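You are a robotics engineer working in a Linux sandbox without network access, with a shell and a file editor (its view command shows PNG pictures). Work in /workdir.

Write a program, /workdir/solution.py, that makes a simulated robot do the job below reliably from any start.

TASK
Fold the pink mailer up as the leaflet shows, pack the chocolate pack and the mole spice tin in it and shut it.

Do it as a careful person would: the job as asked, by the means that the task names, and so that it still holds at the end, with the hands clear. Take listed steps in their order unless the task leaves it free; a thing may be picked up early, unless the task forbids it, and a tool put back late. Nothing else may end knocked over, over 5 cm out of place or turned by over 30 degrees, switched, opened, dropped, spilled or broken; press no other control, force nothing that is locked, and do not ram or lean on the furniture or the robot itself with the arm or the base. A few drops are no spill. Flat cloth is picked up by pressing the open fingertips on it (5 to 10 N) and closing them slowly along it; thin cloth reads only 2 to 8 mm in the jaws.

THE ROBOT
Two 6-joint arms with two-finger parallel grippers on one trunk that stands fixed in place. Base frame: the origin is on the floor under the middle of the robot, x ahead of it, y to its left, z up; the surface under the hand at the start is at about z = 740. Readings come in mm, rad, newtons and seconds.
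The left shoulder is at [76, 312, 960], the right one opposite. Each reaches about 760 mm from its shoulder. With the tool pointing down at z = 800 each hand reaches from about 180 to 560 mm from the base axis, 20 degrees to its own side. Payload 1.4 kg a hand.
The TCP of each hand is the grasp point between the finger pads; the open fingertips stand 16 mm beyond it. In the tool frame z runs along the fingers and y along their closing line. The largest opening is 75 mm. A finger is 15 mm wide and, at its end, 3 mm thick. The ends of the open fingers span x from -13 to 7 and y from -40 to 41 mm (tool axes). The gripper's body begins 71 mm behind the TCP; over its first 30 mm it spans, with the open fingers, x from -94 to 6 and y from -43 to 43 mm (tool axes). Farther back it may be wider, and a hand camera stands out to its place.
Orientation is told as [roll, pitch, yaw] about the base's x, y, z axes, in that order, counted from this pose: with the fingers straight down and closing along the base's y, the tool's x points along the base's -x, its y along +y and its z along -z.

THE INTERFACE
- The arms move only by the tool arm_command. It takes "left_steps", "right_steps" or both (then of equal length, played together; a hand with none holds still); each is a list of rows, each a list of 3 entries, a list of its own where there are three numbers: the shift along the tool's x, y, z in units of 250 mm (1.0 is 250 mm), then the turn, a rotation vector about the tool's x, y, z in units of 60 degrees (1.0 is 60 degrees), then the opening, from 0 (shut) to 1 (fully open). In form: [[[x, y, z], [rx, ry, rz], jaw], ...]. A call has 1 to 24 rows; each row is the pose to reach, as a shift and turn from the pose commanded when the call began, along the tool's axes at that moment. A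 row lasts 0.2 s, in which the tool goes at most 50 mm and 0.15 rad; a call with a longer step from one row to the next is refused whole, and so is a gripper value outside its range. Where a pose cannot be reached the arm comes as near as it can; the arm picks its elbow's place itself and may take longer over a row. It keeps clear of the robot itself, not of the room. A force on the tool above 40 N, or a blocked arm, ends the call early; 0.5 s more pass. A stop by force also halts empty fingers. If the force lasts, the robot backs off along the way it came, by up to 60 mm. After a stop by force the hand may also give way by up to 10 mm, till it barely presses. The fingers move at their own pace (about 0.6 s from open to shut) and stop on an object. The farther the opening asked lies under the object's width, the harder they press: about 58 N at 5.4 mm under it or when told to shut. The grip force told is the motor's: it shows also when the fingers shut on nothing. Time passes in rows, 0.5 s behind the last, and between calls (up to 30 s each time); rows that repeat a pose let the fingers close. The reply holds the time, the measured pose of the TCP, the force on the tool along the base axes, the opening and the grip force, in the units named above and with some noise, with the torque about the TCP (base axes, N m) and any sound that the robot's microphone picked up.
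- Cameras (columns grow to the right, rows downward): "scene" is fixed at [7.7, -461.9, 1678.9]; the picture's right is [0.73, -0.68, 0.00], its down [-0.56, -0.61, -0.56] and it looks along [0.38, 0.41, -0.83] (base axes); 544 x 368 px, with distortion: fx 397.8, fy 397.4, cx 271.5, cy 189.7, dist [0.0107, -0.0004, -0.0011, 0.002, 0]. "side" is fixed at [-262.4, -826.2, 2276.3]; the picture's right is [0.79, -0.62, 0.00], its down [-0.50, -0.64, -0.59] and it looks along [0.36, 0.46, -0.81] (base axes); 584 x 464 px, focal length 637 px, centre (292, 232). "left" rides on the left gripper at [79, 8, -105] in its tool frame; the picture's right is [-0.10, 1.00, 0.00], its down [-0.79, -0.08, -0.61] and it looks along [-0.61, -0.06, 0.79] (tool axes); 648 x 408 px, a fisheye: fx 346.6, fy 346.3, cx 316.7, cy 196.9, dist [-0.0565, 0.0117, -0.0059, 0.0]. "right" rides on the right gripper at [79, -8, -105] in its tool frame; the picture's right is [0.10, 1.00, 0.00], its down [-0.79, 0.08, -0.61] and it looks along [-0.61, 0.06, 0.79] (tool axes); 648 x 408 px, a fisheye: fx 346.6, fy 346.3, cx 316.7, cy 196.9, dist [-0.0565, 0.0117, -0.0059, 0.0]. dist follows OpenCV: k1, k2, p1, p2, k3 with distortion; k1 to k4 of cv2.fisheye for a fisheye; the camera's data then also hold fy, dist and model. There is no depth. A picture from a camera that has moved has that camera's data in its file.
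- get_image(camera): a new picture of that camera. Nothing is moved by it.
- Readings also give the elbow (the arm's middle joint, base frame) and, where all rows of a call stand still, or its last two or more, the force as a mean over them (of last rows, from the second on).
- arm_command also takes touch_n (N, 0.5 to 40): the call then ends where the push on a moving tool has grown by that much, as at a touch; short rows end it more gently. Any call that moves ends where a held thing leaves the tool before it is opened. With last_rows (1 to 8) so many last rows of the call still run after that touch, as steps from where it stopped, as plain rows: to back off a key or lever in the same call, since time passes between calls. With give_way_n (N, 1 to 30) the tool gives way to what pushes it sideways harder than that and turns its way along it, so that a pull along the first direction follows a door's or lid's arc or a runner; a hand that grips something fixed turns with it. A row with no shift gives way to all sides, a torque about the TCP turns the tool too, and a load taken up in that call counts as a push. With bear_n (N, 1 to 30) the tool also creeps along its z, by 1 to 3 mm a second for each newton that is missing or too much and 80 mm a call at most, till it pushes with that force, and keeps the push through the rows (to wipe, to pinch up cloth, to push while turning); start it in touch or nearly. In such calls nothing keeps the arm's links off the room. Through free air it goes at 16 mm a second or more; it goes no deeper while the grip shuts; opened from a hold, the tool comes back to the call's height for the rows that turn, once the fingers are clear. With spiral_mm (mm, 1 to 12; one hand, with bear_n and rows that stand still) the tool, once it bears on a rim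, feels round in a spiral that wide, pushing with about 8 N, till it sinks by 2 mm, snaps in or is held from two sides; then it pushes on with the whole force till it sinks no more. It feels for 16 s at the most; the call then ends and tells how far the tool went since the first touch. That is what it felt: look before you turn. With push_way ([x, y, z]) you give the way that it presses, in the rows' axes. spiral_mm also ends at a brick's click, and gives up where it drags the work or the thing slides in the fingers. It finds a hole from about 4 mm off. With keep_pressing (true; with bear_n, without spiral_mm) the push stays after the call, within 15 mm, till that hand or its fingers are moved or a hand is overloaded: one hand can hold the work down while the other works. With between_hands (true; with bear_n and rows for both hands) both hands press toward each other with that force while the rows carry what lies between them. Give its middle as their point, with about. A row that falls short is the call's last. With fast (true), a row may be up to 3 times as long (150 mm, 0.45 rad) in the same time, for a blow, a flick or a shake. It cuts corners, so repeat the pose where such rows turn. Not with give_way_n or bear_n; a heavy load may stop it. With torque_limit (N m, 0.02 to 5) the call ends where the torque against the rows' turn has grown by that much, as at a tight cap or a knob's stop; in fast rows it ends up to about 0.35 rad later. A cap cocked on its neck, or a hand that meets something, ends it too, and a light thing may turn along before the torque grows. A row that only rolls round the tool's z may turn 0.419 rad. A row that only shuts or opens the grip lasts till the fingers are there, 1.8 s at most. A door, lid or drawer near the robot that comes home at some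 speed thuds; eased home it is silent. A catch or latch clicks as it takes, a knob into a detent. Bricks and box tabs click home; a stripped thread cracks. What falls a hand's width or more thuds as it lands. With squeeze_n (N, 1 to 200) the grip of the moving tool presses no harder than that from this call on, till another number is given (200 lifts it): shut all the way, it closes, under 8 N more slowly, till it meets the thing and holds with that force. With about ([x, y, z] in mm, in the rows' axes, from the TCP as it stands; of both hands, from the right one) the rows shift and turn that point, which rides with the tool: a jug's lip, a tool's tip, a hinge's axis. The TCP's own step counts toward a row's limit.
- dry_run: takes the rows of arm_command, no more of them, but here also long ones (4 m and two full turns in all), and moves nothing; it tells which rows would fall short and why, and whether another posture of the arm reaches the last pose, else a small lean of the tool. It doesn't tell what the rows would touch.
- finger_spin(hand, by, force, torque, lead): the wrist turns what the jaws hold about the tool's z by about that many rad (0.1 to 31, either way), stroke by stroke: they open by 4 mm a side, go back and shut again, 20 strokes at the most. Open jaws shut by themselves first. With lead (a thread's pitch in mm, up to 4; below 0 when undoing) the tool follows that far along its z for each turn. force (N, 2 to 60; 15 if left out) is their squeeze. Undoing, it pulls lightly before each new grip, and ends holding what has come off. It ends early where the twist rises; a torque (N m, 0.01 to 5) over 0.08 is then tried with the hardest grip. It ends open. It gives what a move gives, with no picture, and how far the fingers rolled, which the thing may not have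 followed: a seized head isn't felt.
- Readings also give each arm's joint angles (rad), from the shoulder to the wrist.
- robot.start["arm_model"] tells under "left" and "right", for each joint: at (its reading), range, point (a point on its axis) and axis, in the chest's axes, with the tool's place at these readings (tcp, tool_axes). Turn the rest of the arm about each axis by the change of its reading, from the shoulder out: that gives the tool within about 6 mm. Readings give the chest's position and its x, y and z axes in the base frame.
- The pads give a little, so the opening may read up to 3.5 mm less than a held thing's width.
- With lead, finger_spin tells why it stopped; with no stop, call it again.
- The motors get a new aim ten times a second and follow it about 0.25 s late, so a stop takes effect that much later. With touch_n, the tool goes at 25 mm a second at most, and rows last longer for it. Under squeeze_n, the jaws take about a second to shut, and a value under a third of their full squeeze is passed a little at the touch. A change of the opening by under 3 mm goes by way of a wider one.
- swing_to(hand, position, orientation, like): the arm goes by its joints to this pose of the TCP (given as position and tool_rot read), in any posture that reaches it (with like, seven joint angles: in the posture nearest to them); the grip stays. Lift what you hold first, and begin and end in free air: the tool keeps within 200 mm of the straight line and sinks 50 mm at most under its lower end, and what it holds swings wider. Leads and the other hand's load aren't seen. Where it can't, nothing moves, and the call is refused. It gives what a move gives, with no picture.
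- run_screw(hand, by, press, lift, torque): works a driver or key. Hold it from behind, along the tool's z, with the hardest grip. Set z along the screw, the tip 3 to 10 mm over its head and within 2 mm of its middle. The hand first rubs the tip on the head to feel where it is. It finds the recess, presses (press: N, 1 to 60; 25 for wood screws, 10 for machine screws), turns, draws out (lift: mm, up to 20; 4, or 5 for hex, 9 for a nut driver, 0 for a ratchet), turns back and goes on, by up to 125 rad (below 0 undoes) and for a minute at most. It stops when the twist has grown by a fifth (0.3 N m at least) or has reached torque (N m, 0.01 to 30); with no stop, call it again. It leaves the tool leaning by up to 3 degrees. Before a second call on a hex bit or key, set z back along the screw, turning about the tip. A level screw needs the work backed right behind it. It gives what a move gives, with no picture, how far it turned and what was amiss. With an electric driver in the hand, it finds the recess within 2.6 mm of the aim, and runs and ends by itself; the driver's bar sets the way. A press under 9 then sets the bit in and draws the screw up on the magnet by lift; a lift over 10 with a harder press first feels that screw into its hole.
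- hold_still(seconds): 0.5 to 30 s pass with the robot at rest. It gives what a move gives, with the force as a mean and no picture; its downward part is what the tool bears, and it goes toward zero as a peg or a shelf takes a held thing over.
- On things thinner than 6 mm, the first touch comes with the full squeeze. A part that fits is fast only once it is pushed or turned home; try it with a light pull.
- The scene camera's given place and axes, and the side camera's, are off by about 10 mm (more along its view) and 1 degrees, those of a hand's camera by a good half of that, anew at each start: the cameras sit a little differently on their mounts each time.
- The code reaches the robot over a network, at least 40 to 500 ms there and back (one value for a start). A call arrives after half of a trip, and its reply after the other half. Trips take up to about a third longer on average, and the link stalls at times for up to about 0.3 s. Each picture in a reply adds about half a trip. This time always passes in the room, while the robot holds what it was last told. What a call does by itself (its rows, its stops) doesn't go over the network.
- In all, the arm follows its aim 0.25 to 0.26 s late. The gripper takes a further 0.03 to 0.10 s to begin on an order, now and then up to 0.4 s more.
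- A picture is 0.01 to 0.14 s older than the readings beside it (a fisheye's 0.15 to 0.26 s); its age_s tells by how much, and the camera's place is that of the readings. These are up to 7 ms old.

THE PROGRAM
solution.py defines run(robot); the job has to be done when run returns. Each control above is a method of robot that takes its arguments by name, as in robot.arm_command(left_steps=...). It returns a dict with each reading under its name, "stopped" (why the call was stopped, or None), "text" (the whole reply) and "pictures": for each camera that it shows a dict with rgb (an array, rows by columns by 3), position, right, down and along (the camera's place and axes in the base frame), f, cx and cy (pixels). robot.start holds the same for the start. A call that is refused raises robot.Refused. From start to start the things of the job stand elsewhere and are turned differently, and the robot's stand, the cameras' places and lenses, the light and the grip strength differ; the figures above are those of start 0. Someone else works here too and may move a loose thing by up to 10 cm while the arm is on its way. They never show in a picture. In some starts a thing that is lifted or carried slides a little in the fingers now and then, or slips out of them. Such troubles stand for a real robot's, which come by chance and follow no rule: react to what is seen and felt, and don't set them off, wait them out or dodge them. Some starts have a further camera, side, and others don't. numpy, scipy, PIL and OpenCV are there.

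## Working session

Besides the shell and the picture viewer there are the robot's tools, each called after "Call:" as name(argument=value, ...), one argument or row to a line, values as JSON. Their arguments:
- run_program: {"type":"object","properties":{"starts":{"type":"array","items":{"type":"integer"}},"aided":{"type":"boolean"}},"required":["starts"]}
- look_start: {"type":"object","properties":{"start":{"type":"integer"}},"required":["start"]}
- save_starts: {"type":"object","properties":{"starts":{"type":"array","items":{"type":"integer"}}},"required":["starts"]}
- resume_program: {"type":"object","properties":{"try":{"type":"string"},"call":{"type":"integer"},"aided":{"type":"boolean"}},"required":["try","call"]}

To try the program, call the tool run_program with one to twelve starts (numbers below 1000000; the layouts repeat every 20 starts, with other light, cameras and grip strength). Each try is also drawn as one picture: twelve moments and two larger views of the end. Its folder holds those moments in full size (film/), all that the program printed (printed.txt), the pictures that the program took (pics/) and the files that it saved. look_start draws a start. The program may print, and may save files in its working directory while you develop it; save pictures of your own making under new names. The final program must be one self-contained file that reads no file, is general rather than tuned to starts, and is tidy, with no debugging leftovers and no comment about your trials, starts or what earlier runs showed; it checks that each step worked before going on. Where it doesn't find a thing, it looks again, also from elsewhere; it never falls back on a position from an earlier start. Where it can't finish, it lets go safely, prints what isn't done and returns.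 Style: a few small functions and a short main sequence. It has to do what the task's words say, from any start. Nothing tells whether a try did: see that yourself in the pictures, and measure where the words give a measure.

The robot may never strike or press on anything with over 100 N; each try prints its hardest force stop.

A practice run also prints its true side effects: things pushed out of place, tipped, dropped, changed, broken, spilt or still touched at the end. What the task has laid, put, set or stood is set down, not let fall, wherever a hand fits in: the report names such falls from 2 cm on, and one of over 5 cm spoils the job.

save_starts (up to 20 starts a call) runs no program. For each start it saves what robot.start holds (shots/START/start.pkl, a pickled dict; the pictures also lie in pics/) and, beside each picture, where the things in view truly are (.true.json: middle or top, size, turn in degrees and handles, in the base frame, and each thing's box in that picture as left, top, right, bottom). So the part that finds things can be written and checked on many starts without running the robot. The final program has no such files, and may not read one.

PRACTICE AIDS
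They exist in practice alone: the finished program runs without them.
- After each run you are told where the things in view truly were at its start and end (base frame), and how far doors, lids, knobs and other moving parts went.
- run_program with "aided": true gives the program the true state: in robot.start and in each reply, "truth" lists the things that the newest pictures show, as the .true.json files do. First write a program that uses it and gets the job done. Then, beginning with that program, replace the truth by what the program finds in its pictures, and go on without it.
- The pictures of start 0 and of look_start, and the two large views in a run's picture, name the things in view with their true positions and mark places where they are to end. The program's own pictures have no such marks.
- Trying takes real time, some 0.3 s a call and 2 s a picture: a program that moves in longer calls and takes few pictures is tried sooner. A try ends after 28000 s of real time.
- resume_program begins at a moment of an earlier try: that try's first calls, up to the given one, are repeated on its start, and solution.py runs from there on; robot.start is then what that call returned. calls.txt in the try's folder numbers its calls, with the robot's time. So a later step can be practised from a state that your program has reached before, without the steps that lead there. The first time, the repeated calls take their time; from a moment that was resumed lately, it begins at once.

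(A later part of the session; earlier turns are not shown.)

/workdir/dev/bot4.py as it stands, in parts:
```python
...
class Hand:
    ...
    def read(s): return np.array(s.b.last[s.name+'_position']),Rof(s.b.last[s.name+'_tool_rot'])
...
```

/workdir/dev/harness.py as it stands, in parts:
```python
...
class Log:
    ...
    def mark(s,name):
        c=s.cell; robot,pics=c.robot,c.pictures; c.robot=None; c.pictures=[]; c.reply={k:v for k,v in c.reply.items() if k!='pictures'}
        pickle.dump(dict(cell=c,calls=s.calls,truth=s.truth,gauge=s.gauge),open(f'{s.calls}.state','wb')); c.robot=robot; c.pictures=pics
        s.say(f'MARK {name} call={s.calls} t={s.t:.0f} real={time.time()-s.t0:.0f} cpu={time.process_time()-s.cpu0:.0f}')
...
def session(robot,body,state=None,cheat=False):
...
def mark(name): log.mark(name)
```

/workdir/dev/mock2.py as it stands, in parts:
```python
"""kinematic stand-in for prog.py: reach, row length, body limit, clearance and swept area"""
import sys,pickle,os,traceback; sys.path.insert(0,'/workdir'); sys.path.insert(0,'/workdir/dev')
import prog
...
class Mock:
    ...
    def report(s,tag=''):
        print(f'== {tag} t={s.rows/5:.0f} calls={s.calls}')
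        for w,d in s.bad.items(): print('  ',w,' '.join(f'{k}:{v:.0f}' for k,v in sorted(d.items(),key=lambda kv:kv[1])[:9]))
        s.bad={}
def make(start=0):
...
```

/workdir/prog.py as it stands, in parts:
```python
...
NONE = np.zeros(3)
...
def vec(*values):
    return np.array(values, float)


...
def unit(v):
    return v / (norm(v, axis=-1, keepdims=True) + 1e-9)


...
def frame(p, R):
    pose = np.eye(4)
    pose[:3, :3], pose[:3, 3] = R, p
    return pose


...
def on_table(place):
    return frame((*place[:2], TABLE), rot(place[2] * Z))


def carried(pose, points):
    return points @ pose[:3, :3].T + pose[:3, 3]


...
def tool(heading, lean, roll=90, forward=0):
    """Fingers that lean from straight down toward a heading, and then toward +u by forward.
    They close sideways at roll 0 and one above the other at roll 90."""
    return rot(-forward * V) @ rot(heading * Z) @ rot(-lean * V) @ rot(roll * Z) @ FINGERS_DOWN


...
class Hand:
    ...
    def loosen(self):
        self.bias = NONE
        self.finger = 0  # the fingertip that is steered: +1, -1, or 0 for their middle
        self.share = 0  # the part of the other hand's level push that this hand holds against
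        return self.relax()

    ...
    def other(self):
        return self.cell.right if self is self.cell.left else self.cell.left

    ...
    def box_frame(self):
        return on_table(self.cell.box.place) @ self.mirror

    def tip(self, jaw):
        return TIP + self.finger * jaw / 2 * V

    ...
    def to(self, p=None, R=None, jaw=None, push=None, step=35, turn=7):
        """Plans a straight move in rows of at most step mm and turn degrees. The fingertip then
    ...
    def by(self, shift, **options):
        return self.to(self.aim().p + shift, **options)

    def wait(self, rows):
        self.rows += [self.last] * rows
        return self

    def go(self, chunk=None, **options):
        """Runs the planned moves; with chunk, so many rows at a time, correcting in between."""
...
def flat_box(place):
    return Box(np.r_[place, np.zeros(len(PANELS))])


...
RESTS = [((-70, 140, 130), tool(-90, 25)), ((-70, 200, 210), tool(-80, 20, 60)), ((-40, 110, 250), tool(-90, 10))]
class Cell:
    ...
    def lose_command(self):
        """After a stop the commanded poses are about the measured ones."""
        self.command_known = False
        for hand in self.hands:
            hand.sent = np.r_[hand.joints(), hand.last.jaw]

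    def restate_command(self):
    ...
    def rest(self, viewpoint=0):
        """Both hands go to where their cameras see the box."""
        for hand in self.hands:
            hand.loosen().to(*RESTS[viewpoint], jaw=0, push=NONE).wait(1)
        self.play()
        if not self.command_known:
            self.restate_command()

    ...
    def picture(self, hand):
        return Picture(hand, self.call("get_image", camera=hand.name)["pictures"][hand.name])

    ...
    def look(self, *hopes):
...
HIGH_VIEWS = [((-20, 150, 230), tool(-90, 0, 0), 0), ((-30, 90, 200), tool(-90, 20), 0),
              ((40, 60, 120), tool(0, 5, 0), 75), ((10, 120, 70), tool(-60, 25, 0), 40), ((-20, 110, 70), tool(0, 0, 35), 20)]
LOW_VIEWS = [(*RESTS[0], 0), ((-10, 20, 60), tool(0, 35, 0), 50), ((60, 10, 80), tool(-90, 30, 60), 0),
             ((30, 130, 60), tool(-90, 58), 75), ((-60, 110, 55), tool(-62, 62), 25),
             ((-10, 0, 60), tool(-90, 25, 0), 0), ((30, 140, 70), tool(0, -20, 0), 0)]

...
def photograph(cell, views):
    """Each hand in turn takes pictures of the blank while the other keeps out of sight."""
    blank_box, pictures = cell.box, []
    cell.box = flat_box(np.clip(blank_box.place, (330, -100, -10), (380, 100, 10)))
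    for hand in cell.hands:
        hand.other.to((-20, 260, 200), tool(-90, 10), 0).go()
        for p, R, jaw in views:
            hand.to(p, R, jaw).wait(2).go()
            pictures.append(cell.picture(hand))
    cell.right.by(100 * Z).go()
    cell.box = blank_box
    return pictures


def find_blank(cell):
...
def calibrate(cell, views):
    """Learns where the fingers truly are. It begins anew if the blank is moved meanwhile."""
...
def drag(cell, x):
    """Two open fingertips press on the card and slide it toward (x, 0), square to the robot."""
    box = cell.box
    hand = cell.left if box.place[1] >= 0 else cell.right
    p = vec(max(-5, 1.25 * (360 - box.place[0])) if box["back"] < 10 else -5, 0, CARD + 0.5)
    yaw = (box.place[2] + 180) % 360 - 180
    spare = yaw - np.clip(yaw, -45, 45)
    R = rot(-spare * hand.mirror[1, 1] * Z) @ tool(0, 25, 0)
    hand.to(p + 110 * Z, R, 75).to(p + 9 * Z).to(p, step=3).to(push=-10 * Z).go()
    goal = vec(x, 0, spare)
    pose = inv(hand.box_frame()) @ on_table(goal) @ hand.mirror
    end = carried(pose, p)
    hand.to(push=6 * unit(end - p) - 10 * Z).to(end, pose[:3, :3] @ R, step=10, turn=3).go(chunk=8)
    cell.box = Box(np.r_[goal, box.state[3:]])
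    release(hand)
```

```bash
cd /workdir; python3 - <<'E'
p='/workdir/src/a_core.py'; s=open(p).read()
s=s.replace("""    def tip(self, jaw):
""","""    def placed(self, place, p, R):
        \"\"\"A pose that is given from another place on the table, in the box's frame.\"\"\"
        pose = inv(self.box_frame()) @ on_table(place) @ self.mirror
        return carried(pose, vec(*p)), pose[:3, :3] @ R

    def tip(self, jaw):
""")
s=s.replace("""    def wait(self, rows):""","""    def aside(self):
        return self.to(*self.placed((340, 0, 0), (-20, 290, 190), tool(-90, 10)), jaw=0)

    def wait(self, rows):""")
open(p,'w').write(s)
p='/workdir/src/c_cell.py'; s=open(p).read()
s=s.replace("""        for hand in self.hands:
            hand.loosen().to(*RESTS[viewpoint], jaw=0, push=NONE).wait(1)
""","""        place = np.clip(self.box.place, (330, -60, -8), (450, 60, 8))
        for hand in self.hands:
            hand.loosen().to(*hand.placed(place, *RESTS[viewpoint]), jaw=0, push=NONE).wait(1)
""")
s=s.replace("""    blank_box, pictures = cell.box, []
    cell.box = flat_box(np.clip(blank_box.place, (330, -100, -10), (380, 100, 10)))
    for hand in cell.hands:
        hand.other.to((-20, 260, 200), tool(-90, 10), 0).go()
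        for p, R, jaw in views:
            hand.to(p, R, jaw).wait(2).go()
            pictures.append(cell.picture(hand))
    cell.right.by(100 * Z).go()
    cell.box = blank_box
    return pictures
""","""    place, pictures = np.clip(cell.box.place, (335, -80, -10), (360, 80, 10)), []
    for hand in cell.hands:
        hand.other.aside().go()
        for p, R, jaw in views:
            hand.to(*hand.placed(place, p, R), jaw).wait(2).go()
            pictures.append(cell.picture(hand))
    cell.right.aside().go()
    return pictures
""")
s=s.replace("((-60, 110, 55), tool(-62, 62), 25)","((0, 120, 60), tool(-66, 60), 25)").replace("((30, 140, 70), tool(0, -20, 0), 0)","((0, 140, 70), tool(0, -12, 0), 0)")
open(p,'w').write(s)
p='/workdir/src/d_moves.py'; s=open(p).read()
s=s.replace("""    hand.to(p + 110 * Z, R, 75).to(p + 9 * Z).to(p, step=3).to(push=-10 * Z).go()
    goal = vec(x, 0, spare)
    pose = inv(hand.box_frame()) @ on_table(goal) @ hand.mirror
    end = carried(pose, p)
    hand.to(push=6 * unit(end - p) - 10 * Z).to(end, pose[:3, :3] @ R, step=10, turn=3).go(chunk=8)
""","""    hand.other.aside().go()
    hand.to(p + 110 * Z, R, 75).to(p + 9 * Z).to(p, step=3).to(push=-10 * Z).go()
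    goal = vec(x, 0, spare)
    end, turned = hand.placed(goal, p, R)
    hand.to(push=6 * unit(end - p) - 10 * Z).to(end, turned, step=10, turn=3).go(chunk=8)
""")
open(p,'w').write(s)
E
./build.sh; python3 - <<'E'
import sys; sys.path.insert(0,'/workdir/dev')
from mock2 import *
for st,pl in ((0,(318,10,-2)),(12,(298,223,27)),(15,(270,-3,36)),(3,(392,-38,-39)),(13,(328,-140,16)),(5,(377,174,-35))):
    m,c=make(st); c.rest(1); c.box=flat_box(pl); photograph(c,HIGH_VIEWS); drag(c,340)
    if st==0: photograph(c,LOW_VIEWS)
    c.rest(); m.report(st)
E
cat > solution.py <<'E'
import sys; sys.path.insert(0,'/workdir/dev')
from harness import *
import prog as P
def body(c):
    P.find_blank(c); P.calibrate(c,HIGH_VIEWS); mark('coarse')
    P.drag(c,340); c.look(); mark('dragged'); P.calibrate(c,LOW_VIEWS); c.look(); mark('fine')
def run(robot): session(robot,body)
E
```

```text
== 0 t=96 calls=36
== 12 t=58 calls=22
   photograph rJ4:4
== 15 t=54 calls=20
== 3 t=55 calls=20
   photograph lJ4:4
== 13 t=53 calls=20
== 5 t=56 calls=21
```

Call:
run_program(
  starts=[2,3,12,13,15,17],
  aided=true,
)

```text
start 2: the program ran to its end; ended at 222 s after 142 calls; force stops 0; side effects: none; picture: runs/066_start2/film.png
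truly, at the start (base frame, mm): pink mailer middle [336.0, 191.0, 741.0], turned -114.0 degrees; chocolate pack middle [547.0, 422.0, 750.0], turned -157.0 degrees; pink mailer inside top [340.0, 189.0, 743.0], turned -114.0 degrees; mole spice tin middle [462.0, -102.0, 750.0], turned -119.0 degrees; pink mailer left front ear middle [307.0, 323.0, 741.0], turned to -0.0 degrees (shut 90.0, open 0.0); pink mailer left outer wall middle [386.0, 300.0, 741.0], turned to -0.0 degrees (shut 90.0, open 0.0); pink mailer left wall top middle [400.0, 332.0, 741.0], turned to -0.0 degrees (shut 90.0, open 0.0); pink mailer left inner wall middle [415.0, 363.0, 741.0], turned to -0.0 degrees (shut 90.0, open 0.0); pink mailer front wall middle [261.0, 225.0, 741.0], turned to 0.0 degrees (shut 90.0, open 0.0); pink mailer left back ear middle [455.0, 255.0, 741.0], turned to 0.0 degrees (shut 90.0, open 0.0); pink mailer back wall middle [412.0, 156.0, 741.0], turned to -0.0 degrees (shut 90.0, open 0.0); pink mailer right front ear middle [218.0, 127.0, 741.0], turned to -0.0 degrees (shut 90.0, open 0.0); pink mailer right outer wall middle [287.0, 82.0, 741.0], turned to -0.0 degrees (shut 90.0, open 0.0); pink mailer left lid wing middle [527.0, 214.0, 741.0], turned to 0.0 degrees (shut 90.0, open 0.0); pink mailer lid middle [486.0, 123.0, 741.0], turned to -0.0 degrees (shut 90.0, open 0.0); pink mailer right wall top middle [272.0, 50.0, 741.0], turned to -0.0 degrees (shut 90.0, open 0.0)
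truly, at the end (base frame, mm): pink mailer middle [349.0, 43.0, 742.0], turned -98.0 degrees; chocolate pack middle [547.0, 422.0, 750.0], turned -157.0 degrees; pink mailer inside top [352.0, 42.0, 743.0], turned -98.0 degrees; mole spice tin middle [457.0, -115.0, 750.0], turned -127.0 degrees; pink mailer right inner wall middle [324.0, -145.0, 742.0], turned to 0.0 degrees (shut 90.0, open 0.0); pink mailer left inner wall middle [373.0, 230.0, 742.0], turned to -0.0 degrees (shut 90.0, open 0.0); pink mailer right wall top middle [328.0, -111.0, 742.0], turned to 0.0 degrees (shut 90.0, open 0.0); pink mailer left wall top middle [369.0, 196.0, 742.0], turned to -0.0 degrees (shut 90.0, open 0.0); pink mailer right front ear middle [254.0, -53.0, 742.0], turned to 0.0 degrees (shut 90.0, open 0.0); pink mailer left front ear middle [282.0, 160.0, 742.0], turned to 0.0 degrees (shut 90.0, open 0.0); pink mailer right outer wall middle [333.0, -76.0, 742.0], turned to 0.0 degrees (shut 90.0, open 0.0); pink mailer left outer wall middle [364.0, 162.0, 742.0], turned to 0.1 degrees (shut 90.0, open 0.0); pink mailer right back ear middle [415.0, -75.0, 742.0], turned to 0.2 degrees (shut 90.0, open 0.0); pink mailer left back ear middle [443.0, 139.0, 742.0], turned to 0.5 degrees (shut 90.0, open 0.0); pink mailer front wall middle [267.0, 53.0, 742.0], turned to 0.1 degrees (shut 90.0, open 0.0); pink mailer back wall middle [431.0, 32.0, 742.0], turned to 0.0 degrees (shut 90.0, open 0.0)
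truly, parts that move: pink mailer left front ear turns from 90 (shut) to 0 (open) degrees: -0 at the start, -0 to -0 on the way, 0 at the end; pink mailer left outer wall turns from 90 (shut) to 0 (open) degrees: -0 at the start, -0 to 0.3 on the way, 0.1 at the end; pink mailer left wall top turns from 90 (shut) to 0 (open) degrees: -0 at the start, -0 to -0 on the way, -0 at the end; pink mailer left inner wall turns from 90 (shut) to 0 (open) degrees: -0 at the start, -0 to -0 on the way, -0 at the end; pink mailer front wall turns from 90 (shut) to 0 (open) degrees: 0 at the start, 0 to 0.2 on the way, 0.1 at the end; pink mailer left back ear turns from 90 (shut) to 0 (open) degrees: 0 at the start, 0 to 0.5 on the way, 0.5 at the end; pink mailer back wall turns from 90 (shut) to 0 (open) degrees: -0 at the start, -0 to -0 on the way, 0 at the end; pink mailer right front ear turns from 90 (shut) to 0 (open) degrees: -0 at the start, -0 to -0 on the way, 0 at the end

start 3: the program ran to its end; ended at 114 s after 70 calls; force stops 0; side effects: none; picture: runs/066_start3/film.png
truly, at the start (base frame, mm): pink mailer middle [392.0, -38.0, 741.0], turned -129.0 degrees; chocolate pack middle [357.0, 235.0, 750.0], turned 42.0 degrees; pink mailer inside top [396.0, -41.0, 743.0], turned -129.0 degrees; mole spice tin middle [637.0, -273.0, 750.0], turned -164.0 degrees; pink mailer right inner wall middle [274.0, -185.0, 741.0], turned to -0.0 degrees (shut 90.0, open 0.0); pink mailer right wall top middle [295.0, -159.0, 741.0], turned to -0.0 degrees (shut 90.0, open 0.0); pink mailer right lid wing middle [457.0, -220.0, 741.0], turned to 0.0 degrees (shut 90.0, open 0.0); pink mailer right back ear middle [388.0, -173.0, 741.0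], turned to 0.0 degrees (shut 90.0, open 0.0); pink mailer right outer wall middle [317.0, -132.0, 741.0], turned to -0.0 degrees (shut 90.0, open 0.0)
truly, at the end (base frame, mm): pink mailer middle [373.0, -16.0, 742.0], turned -117.0 degrees; chocolate pack middle [357.0, 235.0, 750.0], turned 42.0 degrees; pink mailer inside top [377.0, -18.0, 743.0], turned -117.0 degrees; mole spice tin middle [637.0, -273.0, 750.0], turned -164.0 degrees; pink mailer right wall top middle [302.0, -153.0, 742.0], turned to -0.1 degrees (shut 90.0, open 0.0); pink mailer right inner wall middle [286.0, -183.0, 742.0], turned to -0.0 degrees (shut 90.0, open 0.0); pink mailer left front ear middle [350.0, 117.0, 742.0], turned to 0.1 degrees (shut 90.0, open 0.0); pink mailer right outer wall middle [318.0, -122.0, 742.0], turned to 0.5 degrees (shut 90.0, open 0.0); pink mailer right front ear middle [251.0, -74.0, 742.0], turned to 0.0 degrees (shut 90.0, open 0.0); pink mailer right back ear middle [396.0, -149.0, 742.0], turned to 0.0 degrees (shut 90.0, open 0.0); pink mailer left outer wall middle [429.0, 91.0, 742.0], turned to 0.1 degrees (shut 90.0, open 0.0); pink mailer left wall top middle [445.0, 122.0, 742.0], turned to -0.0 degrees (shut 90.0, open 0.0); pink mailer front wall middle [300.0, 22.0, 742.0], turned to 0.2 degrees (shut 90.0, open 0.0); pink mailer left inner wall middle [460.0, 152.0, 742.0], turned to -0.0 degrees (shut 90.0, open 0.0); pink mailer back wall middle [447.0, -54.0, 741.0], turned to -0.0 degrees (shut 90.0, open 0.0); pink mailer right lid wing middle [473.0, -180.0, 742.0], turned to 0.0 degrees (shut 90.0, open 0.0)
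truly, parts that move: pink mailer right inner wall turns from 90 (shut) to 0 (open) degrees: -0 at the start, -0 to -0 on the way, -0 at the end; pink mailer right wall top turns from 90 (shut) to 0 (open) degrees: -0 at the start, -0.1 to -0 on the way, -0.1 at the end; pink mailer right lid wing turns from 90 (shut) to 0 (open) degrees: 0 at the start, 0 to 0 on the way, 0 at the end; pink mailer right back ear turns from 90 (shut) to 0 (open) degrees: 0 at the start, 0 to 0 on the way, 0 at the end; pink mailer right outer wall turns from 90 (shut) to 0 (open) degrees: -0 at the start, -0 to 0.5 on the way, 0.5 at the end; pink mailer right front ear turns from 90 (shut) to 0 (open) degrees: -0 at the start, -0 to 0.1 on the way, 0 at the end; pink mailer left front ear turns from 90 (shut) to 0 (open) degrees: -0 at the start, -0 to 0.1 on the way, 0.1 at the end; pink mailer front wall turns from 90 (shut) to 0 (open) degrees: 0 at the start, 0 to 0.2 on the way, 0.2 at the end

start 12: the program ran to its end; ended at 135 s after 72 calls; force stops 0; side effects: none; picture: runs/066_start12/film.png
truly, at the start (base frame, mm): pink mailer middle [298.0, 223.0, 741.0], turned -63.0 degrees; chocolate pack middle [496.0, 452.0, 750.0], turned 172.0 degrees; pink mailer inside top [302.0, 225.0, 743.0], turned -63.0 degrees; mole spice tin middle [416.0, -69.0, 750.0], turned 97.0 degrees; pink mailer left wall top middle [229.0, 362.0, 741.0], turned to -0.0 degrees (shut 90.0, open 0.0); pink mailer left outer wall middle [245.0, 331.0, 741.0], turned to -0.0 degrees (shut 90.0, open 0.0); pink mailer left inner wall middle [214.0, 392.0, 741.0], turned to -0.0 degrees (shut 90.0, open 0.0); pink mailer right front ear middle [274.0, 91.0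, 741.0], turned to -0.0 degrees (shut 90.0, open 0.0); pink mailer left front ear middle [177.0, 283.0, 741.0], turned to -0.0 degrees (shut 90.0, open 0.0); pink mailer left back ear middle [323.0, 356.0, 741.0], turned to 0.0 degrees (shut 90.0, open 0.0); pink mailer right wall top middle [368.0, 85.0, 741.0], turned to -0.0 degrees (shut 90.0, open 0.0); pink mailer right inner wall middle [383.0, 54.0, 741.0], turned to -0.0 degrees (shut 90.0, open 0.0); pink mailer right outer wall middle [352.0, 116.0, 741.0], turned to -0.0 degrees (shut 90.0, open 0.0); pink mailer front wall middle [224.0, 186.0, 741.0], turned to 0.0 degrees (shut 90.0, open 0.0); pink mailer back wall middle [373.0, 260.0, 741.0], turned to -0.0 degrees (shut 90.0, open 0.0); pink mailer left lid wing middle [401.0, 386.0, 741.0], turned to 0.0 degrees (shut 90.0, open 0.0)
truly, at the end (base frame, mm): pink mailer middle [350.0, 37.0, 742.0], turned -81.0 degrees; chocolate pack middle [496.0, 452.0, 750.0], turned 172.0 degrees; pink mailer inside top [354.0, 38.0, 743.0], turned -81.0 degrees; mole spice tin middle [435.0, -199.0, 750.0], turned 109.0 degrees; pink mailer right front ear middle [286.0, -82.0, 742.0], turned to 0.0 degrees (shut 90.0, open 0.0); pink mailer left front ear middle [253.0, 131.0, 742.0], turned to 0.1 degrees (shut 90.0, open 0.0); pink mailer left wall top middle [326.0, 190.0, 742.0], turned to 0.0 degrees (shut 90.0, open 0.0); pink mailer right wall top middle [374.0, -116.0, 742.0], turned to 0.0 degrees (shut 90.0, open 0.0); pink mailer left outer wall middle [332.0, 156.0, 742.0], turned to -0.0 degrees (shut 90.0, open 0.0); pink mailer right outer wall middle [369.0, -82.0, 742.0], turned to 0.1 degrees (shut 90.0, open 0.0); pink mailer left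 inner wall middle [321.0, 223.0, 742.0], turned to 0.0 degrees (shut 90.0, open 0.0); pink mailer right inner wall middle [379.0, -150.0, 742.0], turned to 0.0 degrees (shut 90.0, open 0.0); pink mailer front wall middle [268.0, 24.0, 742.0], turned to 0.0 degrees (shut 90.0, open 0.0); pink mailer left back ear middle [414.0, 156.0, 742.0], turned to 0.4 degrees (shut 90.0, open 0.0); pink mailer right back ear middle [447.0, -57.0, 742.0], turned to 0.5 degrees (shut 90.0, open 0.0); pink mailer back wall middle [432.0, 50.0, 741.0], turned to 0.0 degrees (shut 90.0, open 0.0)
truly, parts that move: pink mailer left wall top turns from 90 (shut) to 0 (open) degrees: -0 at the start, -0 to -0 on the way, 0 at the end; pink mailer left outer wall turns from 90 (shut) to 0 (open) degrees: -0 at the start, -0 to 0.1 on the way, -0 at the end; pink mailer left inner wall turns from 90 (shut) to 0 (open) degrees: -0 at the start, -0 to -0 on the way, 0 at the end; pink mailer right front ear turns from 90 (shut) to 0 (open) degrees: -0 at the start, -0 to -0 on the way, 0 at the end; pink mailer left front ear turns from 90 (shut) to 0 (open) degrees: -0 at the start, -0 to 0.1 on the way, 0.1 at the end; pink mailer left back ear turns from 90 (shut) to 0 (open) degrees: 0 at the start, 0 to 0.4 on the way, 0.4 at the end; pink mailer right wall top turns from 90 (shut) to 0 (open) degrees: -0 at the start, -0 to -0 on the way, 0 at the end; pink mailer right inner wall turns from 90 (shut) to 0 (open) degrees: -0 at the start, -0 to -0 on the way, 0 at the end

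start 13: the program ran to its end; ended at 130 s after 70 calls; force stops 0; side effects: none; picture: runs/066_start13/film.png
truly, at the start (base frame, mm): pink mailer middle [328.0, -140.0, 741.0], turned -74.0 degrees; chocolate pack middle [453.0, 203.0, 750.0], turned 58.0 degrees; pink mailer inside top [331.0, -139.0, 743.0], turned -74.0 degrees; mole spice tin middle [558.0, -345.0, 750.0], turned -70.0 degrees; pink mailer right wall top middle [370.0, -289.0, 741.0], turned to -0.0 degrees (shut 90.0, open 0.0); pink mailer right inner wall middle [379.0, -322.0, 741.0], turned to -0.0 degrees (shut 90.0, open 0.0); pink mailer right outer wall middle [361.0, -256.0, 741.0], turned to -0.0 degrees (shut 90.0, open 0.0); pink mailer right front ear middle [279.0, -266.0, 741.0], turned to -0.0 degrees (shut 90.0, open 0.0); pink mailer right back ear middle [436.0, -221.0, 741.0], turned to 0.0 degrees (shut 90.0, open 0.0); pink mailer front wall middle [248.0, -163.0, 741.0], turned to 0.0 degrees (shut 90.0, open 0.0); pink mailer back wall middle [408.0, -118.0, 741.0], turned to -0.0 degrees (shut 90.0, open 0.0); pink mailer right lid wing middle [513.0, -191.0, 741.0], turned to 0.0 degrees (shut 90.0, open 0.0); pink mailer lid middle [486.0, -95.0, 741.0], turned to -0.0 degrees (shut 90.0, open 0.0); pink mailer left front ear middle [220.0, -59.0, 741.0], turned to -0.0 degrees (shut 90.0, open 0.0); pink mailer left outer wall middle [295.0, -25.0, 741.0], turned to -0.0 degrees (shut 90.0, open 0.0); pink mailer left back ear middle [377.0, -15.0, 741.0], turned to 0.0 degrees (shut 90.0, open 0.0)
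truly, at the end (base frame, mm): pink mailer middle [340.0, -41.0, 742.0], turned -82.0 degrees; chocolate pack middle [453.0, 203.0, 750.0], turned 58.0 degrees; pink mailer inside top [344.0, -41.0, 743.0], turned -82.0 degrees; mole spice tin middle [558.0, -345.0, 750.0], turned -70.0 degrees; pink mailer left front ear middle [244.0, 54.0, 742.0], turned to 0.0 degrees (shut 90.0, open 0.0); pink mailer right front ear middle [274.0, -159.0, 742.0], turned to 0.0 degrees (shut 90.0, open 0.0); pink mailer left wall top middle [319.0, 112.0, 742.0], turned to 0.0 degrees (shut 90.0, open 0.0); pink mailer right wall top middle [361.0, -195.0, 742.0], turned to -0.0 degrees (shut 90.0, open 0.0); pink mailer left outer wall middle [323.0, 77.0, 742.0], turned to 0.0 degrees (shut 90.0, open 0.0); pink mailer right outer wall middle [356.0, -160.0, 742.0], turned to 0.1 degrees (shut 90.0, open 0.0); pink mailer left inner wall middle [314.0, 146.0, 742.0], turned to 0.0 degrees (shut 90.0, open 0.0); pink mailer right inner wall middle [366.0, -228.0, 742.0], turned to -0.0 degrees (shut 90.0, open 0.0); pink mailer front wall middle [258.0, -53.0, 742.0], turned to 0.1 degrees (shut 90.0, open 0.0); pink mailer left back ear middle [406.0, 76.0, 742.0], turned to 0.1 degrees (shut 90.0, open 0.0); pink mailer right back ear middle [435.0, -137.0, 742.0], turned to 0.3 degrees (shut 90.0, open 0.0); pink mailer back wall middle [422.0, -30.0, 742.0], turned to 0.0 degrees (shut 90.0, open 0.0)
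truly, parts that move: pink mailer right wall top turns from 90 (shut) to 0 (open) degrees: -0 at the start, -0 to -0 on the way, -0 at the end; pink mailer right inner wall turns from 90 (shut) to 0 (open) degrees: -0 at the start, -0 to -0 on the way, -0 at the end; pink mailer right outer wall turns from 90 (shut) to 0 (open) degrees: -0 at the start, -0 to 0.1 on the way, 0.1 at the end; pink mailer right front ear turns from 90 (shut) to 0 (open) degrees: -0 at the start, -0 to -0 on the way, 0 at the end; pink mailer right back ear turns from 90 (shut) to 0 (open) degrees: 0 at the start, 0 to 0.3 on the way, 0.3 at the end; pink mailer front wall turns from 90 (shut) to 0 (open) degrees: 0 at the start, 0 to 0.1 on the way, 0.1 at the end; pink mailer back wall turns from 90 (shut) to 0 (open) degrees: -0 at the start, -0 to -0 on the way, 0 at the end; pink mailer right lid wing turns from 90 (shut) to 0 (open) degrees: 0 at the start, 0 to 0.2 on the way, 0.2 at the end

start 15: the program ran to its end; ended at 109 s after 70 calls; force stops 0; side effects: none; picture: runs/066_start15/film.png
truly, at the start (base frame, mm): pink mailer middle [270.0, -3.0, 741.0], turned -54.0 degrees; chocolate pack middle [471.0, 317.0, 750.0], turned 20.0 degrees; pink mailer inside top [274.0, -1.0, 743.0], turned -54.0 degrees; mole spice tin middle [342.0, -289.0, 750.0], turned -33.0 degrees; pink mailer left back ear middle [272.0, 132.0, 741.0], turned to 0.0 degrees (shut 90.0, open 0.0); pink mailer left lid wing middle [344.0, 175.0, 741.0], turned to 0.0 degrees (shut 90.0, open 0.0); pink mailer back wall middle [337.0, 46.0, 741.0], turned to -0.0 degrees (shut 90.0, open 0.0); pink mailer lid middle [403.0, 94.0, 741.0], turned to -0.0 degrees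 (shut 90.0, open 0.0); pink mailer left outer wall middle [199.0, 94.0, 741.0], turned to -0.0 degrees (shut 90.0, open 0.0); pink mailer left wall top middle [179.0, 122.0, 741.0], turned to -0.0 degrees (shut 90.0, open 0.0); pink mailer tuck flap middle [466.0, 140.0, 741.0], turned to -0.0 degrees (shut 90.0, open 0.0); pink mailer left inner wall middle [159.0, 149.0, 741.0], turned to -0.0 degrees (shut 90.0, open 0.0); pink mailer right front ear middle [268.0, -138.0, 741.0], turned to -0.0 degrees (shut 90.0, open 0.0); pink mailer right wall top middle [362.0, -128.0, 741.0], turned to -0.0 degrees (shut 90.0, open 0.0); pink mailer right outer wall middle [341.0, -100.0, 741.0], turned to -0.0 degrees (shut 90.0, open 0.0); pink mailer right lid wing middle [462.0, 14.0, 741.0], turned to 0.0 degrees (shut 90.0, open 0.0)
truly, at the end (base frame, mm): pink mailer middle [345.0, -15.0, 742.0], turned -78.0 degrees; chocolate pack middle [471.0, 317.0, 750.0], turned 20.0 degrees; pink mailer inside top [349.0, -14.0, 743.0], turned -78.0 degrees; mole spice tin middle [342.0, -289.0, 750.0], turned -33.0 degrees; pink mailer right front ear middle [288.0, -137.0, 742.0], turned to 0.1 degrees (shut 90.0, open 0.0); pink mailer left front ear middle [243.0, 73.0, 742.0], turned to 0.1 degrees (shut 90.0, open 0.0); pink mailer left wall top middle [313.0, 136.0, 742.0], turned to 0.0 degrees (shut 90.0, open 0.0); pink mailer left outer wall middle [320.0, 102.0, 742.0], turned to 0.0 degrees (shut 90.0, open 0.0); pink mailer left inner wall middle [306.0, 170.0, 742.0], turned to 0.0 degrees (shut 90.0, open 0.0); pink mailer right wall top middle [377.0, -167.0, 742.0], turned to 0.0 degrees (shut 90.0, open 0.0); pink mailer right outer wall middle [370.0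, -133.0, 742.0], turned to 0.0 degrees (shut 90.0, open 0.0); pink mailer right inner wall middle [384.0, -200.0, 742.0], turned to 0.0 degrees (shut 90.0, open 0.0); pink mailer front wall middle [264.0, -32.0, 742.0], turned to 0.0 degrees (shut 90.0, open 0.0); pink mailer left back ear middle [402.0, 107.0, 742.0], turned to 0.4 degrees (shut 90.0, open 0.0); pink mailer right back ear middle [447.0, -103.0, 742.0], turned to 0.4 degrees (shut 90.0, open 0.0); pink mailer back wall middle [426.0, 2.0, 742.0], turned to -0.1 degrees (shut 90.0, open 0.0)
truly, parts that move: pink mailer left back ear turns from 90 (shut) to 0 (open) degrees: 0 at the start, 0 to 0.4 on the way, 0.4 at the end; pink mailer left lid wing turns from 90 (shut) to 0 (open) degrees: 0 at the start, 0 to 0.2 on the way, 0.2 at the end; pink mailer back wall turns from 90 (shut) to 0 (open) degrees: -0 at the start, -0.1 to -0 on the way, -0.1 at the end; pink mailer lid turns from 90 (shut) to 0 (open) degrees: -0 at the start, -0 to 0.1 on the way, 0 at the end; pink mailer left outer wall turns from 90 (shut) to 0 (open) degrees: -0 at the start, -0 to -0 on the way, 0 at the end; pink mailer left wall top turns from 90 (shut) to 0 (open) degrees: -0 at the start, -0 to -0 on the way, 0 at the end; pink mailer tuck flap turns from 90 (shut) to 0 (open) degrees: -0 at the start, -0 to 0.1 on the way, 0.1 at the end; pink mailer left inner wall turns from 90 (shut) to 0 (open) degrees: -0 at the start, -0 to -0 on the way, 0 at the end

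start 17: the program ran to its end; ended at 132 s after 70 calls; force stops 0; side effects: none; picture: runs/066_start17/film.png
truly, at the start (base frame, mm): pink mailer middle [377.0, 90.0, 741.0], turned -78.0 degrees; chocolate pack middle [558.0, 370.0, 750.0], turned -118.0 degrees; pink mailer inside top [381.0, 91.0, 743.0], turned -78.0 degrees; mole spice tin middle [464.0, -211.0, 750.0], turned 14.0 degrees; masa trough middle [581.0, -582.0, 752.0], turned -82.0 degrees; pink mailer left inner wall middle [338.0, 275.0, 741.0], turned to -0.0 degrees (shut 90.0, open 0.0); pink mailer left wall top middle [345.0, 242.0, 741.0], turned to -0.0 degrees (shut 90.0, open 0.0); pink mailer right inner wall middle [416.0, -94.0, 741.0], turned to -0.0 degrees (shut 90.0, open 0.0); crank grip middle [755.0, -485.0, 767.0], turned -90.0 degrees; pink mailer left outer wall middle [352.0, 208.0, 741.0], turned to -0.0 degrees (shut 90.0, open 0.0)
truly, at the end (base frame, mm): pink mailer middle [352.0, 26.0, 741.0], turned -80.0 degrees; chocolate pack middle [558.0, 370.0, 750.0], turned -118.0 degrees; pink mailer inside top [356.0, 27.0, 743.0], turned -80.0 degrees; mole spice tin middle [464.0, -211.0, 750.0], turned 14.0 degrees; pink mailer left front ear middle [253.0, 117.0, 742.0], turned to 0.0 degrees (shut 90.0, open 0.0); pink mailer right front ear middle [291.0, -95.0, 742.0], turned to 0.0 degrees (shut 90.0, open 0.0); pink mailer left wall top middle [324.0, 178.0, 742.0], turned to -0.0 degrees (shut 90.0, open 0.0); pink mailer left outer wall middle [331.0, 144.0, 742.0], turned to 0.1 degrees (shut 90.0, open 0.0); pink mailer right wall top middle [380.0, -127.0, 742.0], turned to 0.0 degrees (shut 90.0, open 0.0); pink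 mailer right outer wall middle [374.0, -92.0, 742.0], turned to 0.0 degrees (shut 90.0, open 0.0); pink mailer left inner wall middle [318.0, 212.0, 742.0], turned to -0.0 degrees (shut 90.0, open 0.0); pink mailer right inner wall middle [386.0, -160.0, 742.0], turned to 0.0 degrees (shut 90.0, open 0.0); pink mailer front wall middle [271.0, 11.0, 742.0], turned to 0.2 degrees (shut 90.0, open 0.0); pink mailer left back ear middle [413.0, 146.0, 742.0], turned to 0.0 degrees (shut 90.0, open 0.0); pink mailer right back ear middle [452.0, -65.0, 742.0], turned to 0.2 degrees (shut 90.0, open 0.0); pink mailer back wall middle [434.0, 41.0, 741.0], turned to -0.0 degrees (shut 90.0, open 0.0)
truly, parts that move: pink mailer left inner wall turns from 90 (shut) to 0 (open) degrees: -0 at the start, -0 to -0 on the way, -0 at the end; pink mailer left wall top turns from 90 (shut) to 0 (open) degrees: -0 at the start, -0 to -0 on the way, -0 at the end; pink mailer right inner wall turns from 90 (shut) to 0 (open) degrees: -0 at the start, -0 to -0 on the way, 0 at the end; pink mailer left outer wall turns from 90 (shut) to 0 (open) degrees: -0 at the start, -0 to 0.2 on the way, 0.1 at the end; pink mailer left front ear turns from 90 (shut) to 0 (open) degrees: -0 at the start, -0 to -0 on the way, 0 at the end; pink mailer front wall turns from 90 (shut) to 0 (open) degrees: 0 at the start, 0 to 0.2 on the way, 0.2 at the end; pink mailer left back ear turns from 90 (shut) to 0 (open) degrees: 0 at the start, 0 to 0 on the way, 0 at the end; pink mailer right front ear turns from 90 (shut) to 0 (open) degrees: -0 at the start, -0 to -0 on the way, 0 at the end
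```

```bash
cd /workdir; for r in runs/066*; do echo $r; grep -h "FIN\|END\|CAL\|SEE\|  left\|  right\|drag:" $r/out.txt | cut -c1-190; done; grep sight runs/066_start2/out.txt | head -24
```

```text
runs/066_start12
  CAL miss 0.6,0.5,0.7,0.3,0.7,0.9,0.8,1.3,0.7,1.7 place 291.1,220.6,25.7 true [298. 223.  27.]
   left 0.3,-0.8,1.1,-0.0,0.0,1.7,-1.8,1.2,-0.6,0.2,-0.7,-0.3,1.2,-1.0,-1.8,-0.1,-1.0,-0.6 mount -3.4,1.4,5.9,1.3,0.5,-0.3
   right -0.3,-0.3,0.0,4.0,-0.2,0.0,1.8,-1.2,-6.9,-0.3,-1.0,-0.3,0.3,-0.2,-1.5,0.0,-0.8,0.0 mount 3.2,2.5,9.6,0.6,0.1,-0.5
29 drag: r -195.5,473.0,190.3 e 0,0,-0 r0 F -3,-2,-1 j0 box=0,0,0
30 drag: l 85.2,0.9,3.9 e 1,-1,-0 r0 F -4,2,19 j75 
31 drag: l 76.5,-59.0,4.7 e -4,2,-1 r1 F 1,6,11 j75 box=-3,-40,-4
32 drag: l 53.9,-134.9,4.5 e 1,1,-1 r0 F 0,6,11 j75 box=-18,-92,-11 tin=420,-96,750
33 drag: l 38.3,-208.5,3.9 e -1,-1,-0 r1 F 0,9,14 j75 box=-25,-150,-17 tin=428,-157,750
34 drag: l 24.8,-255.9,3.8 e 1,-1,-0 r0 F 1,10,14 j75 box=-38,-189,-18 tin=435,-199,750
  SEE q=0.78 cpu=0.5 at 340.1,33.2,8.1 err 1.3,-0.3,0.4 
  CAL miss 1.5,1.0,1.0,1.0,1.0,1.6,1.0,1.1,1.5,2.3,1.4,1.6,1.9,1.1,2.1,0.9,0.6,1.4,0.9,2.0,1.6,0.9,1.7,1.3 place 340.9,32.9,8.1 true [350.  37.   9.]
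   left 0.4,-1.0,0.9,-0.0,0.1,1.8,-2.2,1.1,-2.6,0.2,-0.6,-0.4,1.4,-1.6,-3.2,-0.0,-1.0,-0.6 mount -3.4,1.4,5.9,1.3,0.5,-0.3
   right -0.4,0.0,0.5,3.7,-0.0,-0.0,2.2,-1.1,-7.3,0.1,-1.5,-0.4,0.7,0.2,-2.6,0.0,-0.9,-0.0 mount 3.2,2.5,9.6,0.6,0.1,-0.5
  SEE q=0.77 cpu=0.4 at 340.4,32.3,8.0 err -0.5,-0.6,-0.1 LBE=2(+2)
FIN t=134 real=101 cpu=8 clock=01:30:59
runs/066_start13
  CAL miss 0.4,0.6,0.6,0.5,0.6,0.9,0.7,1.1,0.4,0.9 place 332.5,-138.4,15.1 true [ 328. -140.   16.]
   left 0.3,-0.3,0.2,-2.1,2.0,1.4,-0.9,1.7,-0.4,0.1,-0.9,-0.3,-0.4,-0.5,-0.7,0.1,-1.2,-0.6 mount 5.1,-0.4,10.8,0.1,0.0,-0.8
   right -0.0,-1.0,-0.0,-0.6,-0.5,2.2,0.9,-1.7,-3.5,-0.2,-0.1,-0.0,-0.5,0.2,-1.5,-0.0,-1.1,1.0 mount 2.0,-1.5,2.4,1.2,0.2,0.0
29 drag: l 99.8,417.6,190.5 e 0,-1,-1 r0 F -3,0,0 j0 box=0,0,0
30 drag: r 32.4,-1.2,3.0 e 2,1,0 r0 F -4,2,16 j75 
31 drag: r 53.4,-60.9,3.8 e 0,4,-0 r1 F -3,6,11 j75 box=19,42,-4
32 drag: r 76.6,-126.1,4.5 e 0,3,-1 r1 F -3,6,10 j75 box=39,92,-8
  SEE q=0.80 cpu=0.6 at 344.1,-40.6,7.1 err -1.9,-1.0,-0.0 
  CAL miss 0.7,0.8,0.8,0.3,0.9,1.1,0.9,1.6,1.0,1.0,0.8,1.4,1.4,1.1,1.7,1.3,1.5,1.1,1.0,1.2,1.0,1.1,0.7,0.5 place 344.9,-41.8,7.5 true [340. -41.   8.]
   left 0.4,-0.4,0.2,-2.3,2.1,1.8,-1.7,1.4,0.0,0.2,-0.8,-0.4,-0.4,-0.5,-1.0,0.1,-1.1,-0.7 mount 5.1,-0.4,10.8,0.1,0.0,-0.8
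   right -0.2,-0.4,0.2,-0.7,-0.6,1.7,1.7,-1.4,-4.3,-0.0,-0.8,-0.2,-0.1,0.6,-2.6,-0.0,-1.0,0.7 mount 2.0,-1.5,2.4,1.2,0.2,0.0
  SEE q=0.79 cpu=0.4 at 344.7,-41.7,7.5 err -0.2,0.1,-0.0 
FIN t=129 real=100 cpu=9 clock=01:30:31
runs/066_start15
  CAL miss 0.5,0.7,0.4,0.6,0.7,0.7,0.5,0.8,0.3,0.8 place 262.0,-3.8,35.6 true [270.  -3.  36.]
   left 0.3,-0.0,0.4,0.4,1.1,0.1,-2.1,-2.3,1.6,0.2,-1.1,-0.3,1.3,0.4,0.5,-0.1,-1.0,-0.1 mount -2.1,3.7,-2.9,1.1,0.6,-0.0
   right -0.4,-0.9,0.9,2.6,-0.9,-1.3,2.1,2.3,-5.4,0.0,-0.7,-0.5,0.9,-0.6,-1.5,-0.1,-1.1,-0.5 mount 2.8,6.2,4.9,0.7,0.4,-0.3
29 drag: l 216.8,206.9,189.4 e 1,-2,1 r0 F -4,2,-2 j0 box=0,0,0
30 drag: r 120.7,-1.6,3.3 e 2,2,0 r0 F -5,0,14 j75 
31 drag: r 145.6,56.8,3.4 e -3,-4,0 r1 F -6,-4,12 j75 box=26,-27,-11
32 drag: r 164.7,115.6,3.3 e 1,-2,0 r0 F -5,-3,12 j75 box=54,-54,-24
  SEE q=0.78 cpu=0.5 at 334.7,-17.5,11.3 err -2.2,-1.2,-0.3 
  CAL miss 0.6,1.3,0.7,0.5,1.0,1.1,0.9,1.1,1.4,0.8,0.9,0.9,0.7,1.1,1.3,0.8,0.7,1.2,1.5,1.2,1.5,0.7,0.8,0.8 place 335.8,-16.6,11.5 true [345. -15.  12.]
   left 0.4,-0.4,0.3,0.4,1.0,0.4,-2.2,-0.7,-0.4,0.4,-0.9,-0.4,1.2,0.7,-1.3,-0.0,-1.0,-0.3 mount -2.1,3.7,-2.9,1.1,0.6,-0.0
   right -0.4,-0.7,0.8,2.3,-1.2,-1.3,2.2,0.7,-5.4,-0.2,-0.7,-0.4,1.3,0.0,-2.9,-0.0,-0.9,-0.6 mount 2.8,6.2,4.9,0.7,0.4,-0.3
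  SEE q=0.81 cpu=0.4 at 335.4,-16.5,11.5 err -0.4,0.1,-0.0 
FIN t=109 real=90 cpu=8 clock=01:30:22
runs/066_start17
  CAL miss 0.4,0.8,0.7,0.3,0.8,1.2,1.3,0.3,0.9 place 377.5,84.7,10.8 true [377.  90.  12.]
   left 0.7,-1.3,0.7,-2.8,0.8,0.1,-3.5,0.1,2.0,0.1,-0.1,-0.7,0.9,0.5,1.0,-0.1,-1.2,-0.1 mount 0.4,0.6,8.8,1.6,0.2,0.3
   right -0.5,-0.5,-0.4,3.2,-0.5,-1.5,3.5,-0.1,-8.7,-0.3,-0.4,-0.5,-0.2,-0.6,-3.7,-0.1,-1.1,-0.6 mount 3.4,-0.0,2.9,1.0,0.7,0.5
29 drag: r -128.0,358.5,189.7 e 1,-1,0 r0 F 0,1,1 j0 box=0,0,0
30 drag: l -6.0,0.8,3.0 e 1,-1,0 r0 F -1,1,13 j75 
31 drag: l -35.1,-47.1,3.5 e -1,2,-0 r1 F 1,4,10 j75 box=-20,-36,-1
32 drag: l -60.9,-76.1,3.8 e 3,1,-0 r1 F 2,4,8 j75 box=-38,-57,-2
  SEE q=0.73 cpu=0.5 at 350.7,20.1,9.2 err -0.5,-1.1,0.4 RBE=3(+3)
  CAL miss 0.7,1.1,0.7,0.6,0.9,1.6,1.6,0.8,1.0,0.5,1.3,1.1,1.6,1.0,1.2,1.0,1.1,1.5,0.8,0.8,0.8 place 351.6,20.2,9.1 true [352.  26.  10.]
   left 0.7,-1.1,0.5,-2.9,0.9,-0.1,-3.7,0.0,0.5,0.1,-0.2,-0.7,1.0,0.5,-0.3,0.1,-1.0,-0.0 mount 0.4,0.6,8.8,1.6,0.2,0.3
   right -0.7,-0.6,-0.1,2.8,-0.8,-1.4,3.7,-0.0,-7.5,-0.5,-0.6,-0.7,0.2,-0.1,-3.1,0.0,-1.1,-0.6 mount 3.4,-0.0,2.9,1.0,0.7,0.5
  SEE q=0.71 cpu=0.4 at 351.4,20.3,9.0 err -0.2,0.1,-0.0 RBE=3(+2)
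FIN t=131 real=96 cpu=9 clock=01:30:52
runs/066_start2
  CAL miss 0.7,0.8,0.4,0.3,0.4,0.7,0.6,0.3 place 338.5,188.3,-24.9 true [336. 191. -24.]
   left 0.5,-1.2,0.6,-1.8,1.7,-1.8,-3.1,-4.4,-2.7,-0.2,-0.4,-0.5,-1.3,2.3,-0.8,0.3,-1.2,0.5 mount -2.1,0.8,-0.9,1.0,0.0,-0.3
   right -0.6,-0.5,0.6,1.4,-0.8,-1.9,3.1,4.4,-3.1,-0.2,-1.0,-0.6,-0.1,-0.6,-1.6,-0.2,-1.2,-0.8 mount -0.3,1.6,-4.9,0.3,0.6,0.3
29 drag: r 185.5,441.7,191.1 e -1,0,-1 r0 F -3,3,-1 j0 box=0,0,0
30 drag: l 25.8,-0.8,3.4 e 1,1,0 r0 F -1,-1,15 j75 
31 drag: l 53.9,-55.9,4.2 e -1,3,-1 r1 F -4,4,13 j75 box=26,-40,4
32 drag: l 89.5,-124.6,5.6 e -2,1,-2 r0 F -4,6,15 j74 box=56,-99,12 tin=461,-108,750
33 drag: l 107.6,-157.5,5.6 e -3,-1,-2 r1 F -7,8,21 j74 box=71,-130,16 tin=457,-115,750
  SEE q=0.30 cpu=0.5 at 347.3,39.7,-8.0 err -1.8,-0.4,0.9 lid=-3(-3) RFE=-2(-2)
  SEE q=0.54 cpu=3.7 at 347.9,41.5,-8.0 err -1.2,1.4,1.0 TF=-11 LLW=226(+226) LWT=-10(-10) LIW=126(+126) RLW=-44(-44) RWT=16(+16) RIW=-18(-18)
END Unfinished('the arms could not be calibrated on the blank') ['body:6', '<lambda>:40', '_:82', 'calibrate:815']
FIN t=222 real=182 cpu=19 clock=01:31:53
runs/066_start3
  CAL miss 1.0,0.6,1.4,0.8,1.0,0.5,0.7,0.3,0.6,0.5 place 383.1,-31.2,-37.3 true [392. -38. -39.]
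   left -0.6,-0.8,0.2,4.7,-0.3,-0.5,3.2,1.4,-4.9,0.3,-0.3,0.6,1.0,1.8,-0.5,0.0,-0.9,-0.0 mount -0.8,4.5,2.4,1.0,0.2,0.3
   right 0.6,-0.8,0.7,-1.1,-1.4,-1.9,-3.2,-1.4,-1.0,-0.2,-0.4,0.6,1.1,-0.6,-3.3,0.0,-1.2,-0.8 mount -6.5,0.7,-3.1,1.0,-0.6,0.1
29 drag: l -245.3,217.6,190.3 e 1,0,-0 r0 F -4,-3,-2 j0 box=0,0,0
30 drag: r -6.3,1.0,4.2 e 1,-1,-1 r0 F -1,-3,14 j75 
31 drag: r -27.8,1.3,4.4 e -1,1,-1 r2 F 3,2,11 j75 box=-8,2,3
32 drag: r -55.2,2.1,4.2 e -2,2,-1 r1 F 5,3,12 j75 box=-28,6,11
  SEE q=0.79 cpu=0.6 at 362.4,-7.9,-25.6 err -1.0,1.9,-0.4 
  CAL miss 2.1,1.5,1.1,1.0,0.8,0.5,1.0,0.6,0.7,1.1,1.2,1.2,2.0,2.7,1.9,0.8,1.3,0.7,0.8,0.9,1.3,1.2,0.4,0.2 place 363.4,-8.8,-26.0 true [373. -16. -27.]
   left -0.7,-0.1,-0.0,4.9,-0.3,-0.7,3.3,0.6,-4.9,0.1,-0.8,0.8,1.5,1.1,-0.8,0.1,-0.9,0.2 mount -0.8,4.5,2.4,1.0,0.2,0.3
   right 0.5,-1.3,1.0,-1.3,-1.6,-1.8,-3.3,-0.6,-1.8,-0.5,-0.4,0.5,1.2,-0.3,-4.2,0.0,-1.2,-0.8 mount -6.5,0.7,-3.1,1.0,-0.6,0.1
  SEE q=0.78 cpu=0.4 at 363.4,-8.3,-25.9 err -0.1,0.5,0.1 
FIN t=114 real=94 cpu=9 clock=01:30:22
  sight l q=0.80 box 316,188,-21 cam -20.6,-20.9,-8.3,-3.2,1.9,1.8
  sight l q=0.85 box 320,204,-21 cam -24.3,0.7,-5.7,0.1,2.8,0.9
  sight l q=0.75 box 331,187,-22 cam -5.3,-16.3,-1.2,-2.3,0.3,1.3
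  sight l q=0.44 box 351,191,-23 cam 1.3,2.7,-1.1,0.5,-0.1,0.1
  sight l q=0.52 box 351,193,-23 cam -4.0,2.8,-1.1,0.3,0.4,0.4
  sight l q=0.78 box 353,195,-23 cam 1.2,3.3,-1.5,0.5,0.0,0.2
  sight r q=0.89 box 342,190,-25 cam -7.4,-1.1,-3.9,-0.2,1.2,-0.7
  sight r q=0.88 box 334,201,-25 cam 6.7,-10.7,-0.7,-1.4,-0.6,-1.0
  sight r q=0.82 box 338,194,-25 cam 1.3,2.2,-2.2,0.4,-0.3,0.2
  sight r q=0.81 box 339,189,-25 cam -0.2,-1.9,0.1,-0.2,0.2,-0.1
  sight r q=0.85 box 338,188,-25 cam 0.5,-0.3,-0.4,-0.1,0.1,-0.1
  sight l q=0.46 box 350,44,-8 cam -2.0,3.6,-3.8,0.1,0.8,0.2
  sight l q=0.28 box 350,42,-7 cam -1.2,2.7,0.7,1.7,1.2,-0.2
  sight l q=0.51 box 352,38,-8 cam 7.7,4.1,5.4,1.4,-0.8,-0.7
  sight l q=0.30 box 336,100,-10 cam -18.8,7.1,-0.2,3.4,4.1,2.1
  sight l q=0.16 box 422,94,21 cam -15.7,6.1,-20.1,3.4,2.9,2.1
  sight l q=0.16 box 248,134,10 cam -49.7,-1.3,12.6,1.0,11.1,-9.6
  sight l q=0.37 box 352,66,-8 cam 26.5,-3.1,4.0,0.8,-0.6,-0.6
  sight r q=0.66 box 348,42,-8 cam -1.3,0.2,0.3,-0.0,0.2,-0.1
  sight r q=0.69 box 352,38,-8 cam -1.6,-0.8,1.0,0.1,0.1,0.4
  sight r q=0.73 box 350,42,-8 cam 1.1,-0.9,0.2,-0.1,-0.2,0.1
  sight r q=0.79 box 348,42,-8 cam -1.1,0.1,-1.5,0.2,0.1,0.0
  sight r q=0.74 box 346,42,-8 cam -0.7,0.6,-3.7,0.1,0.3,0.2
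  sight r q=0.82 box 348,42,-8 cam 1.5,-1.1,-0.1,-0.2,-0.1,0.1
```

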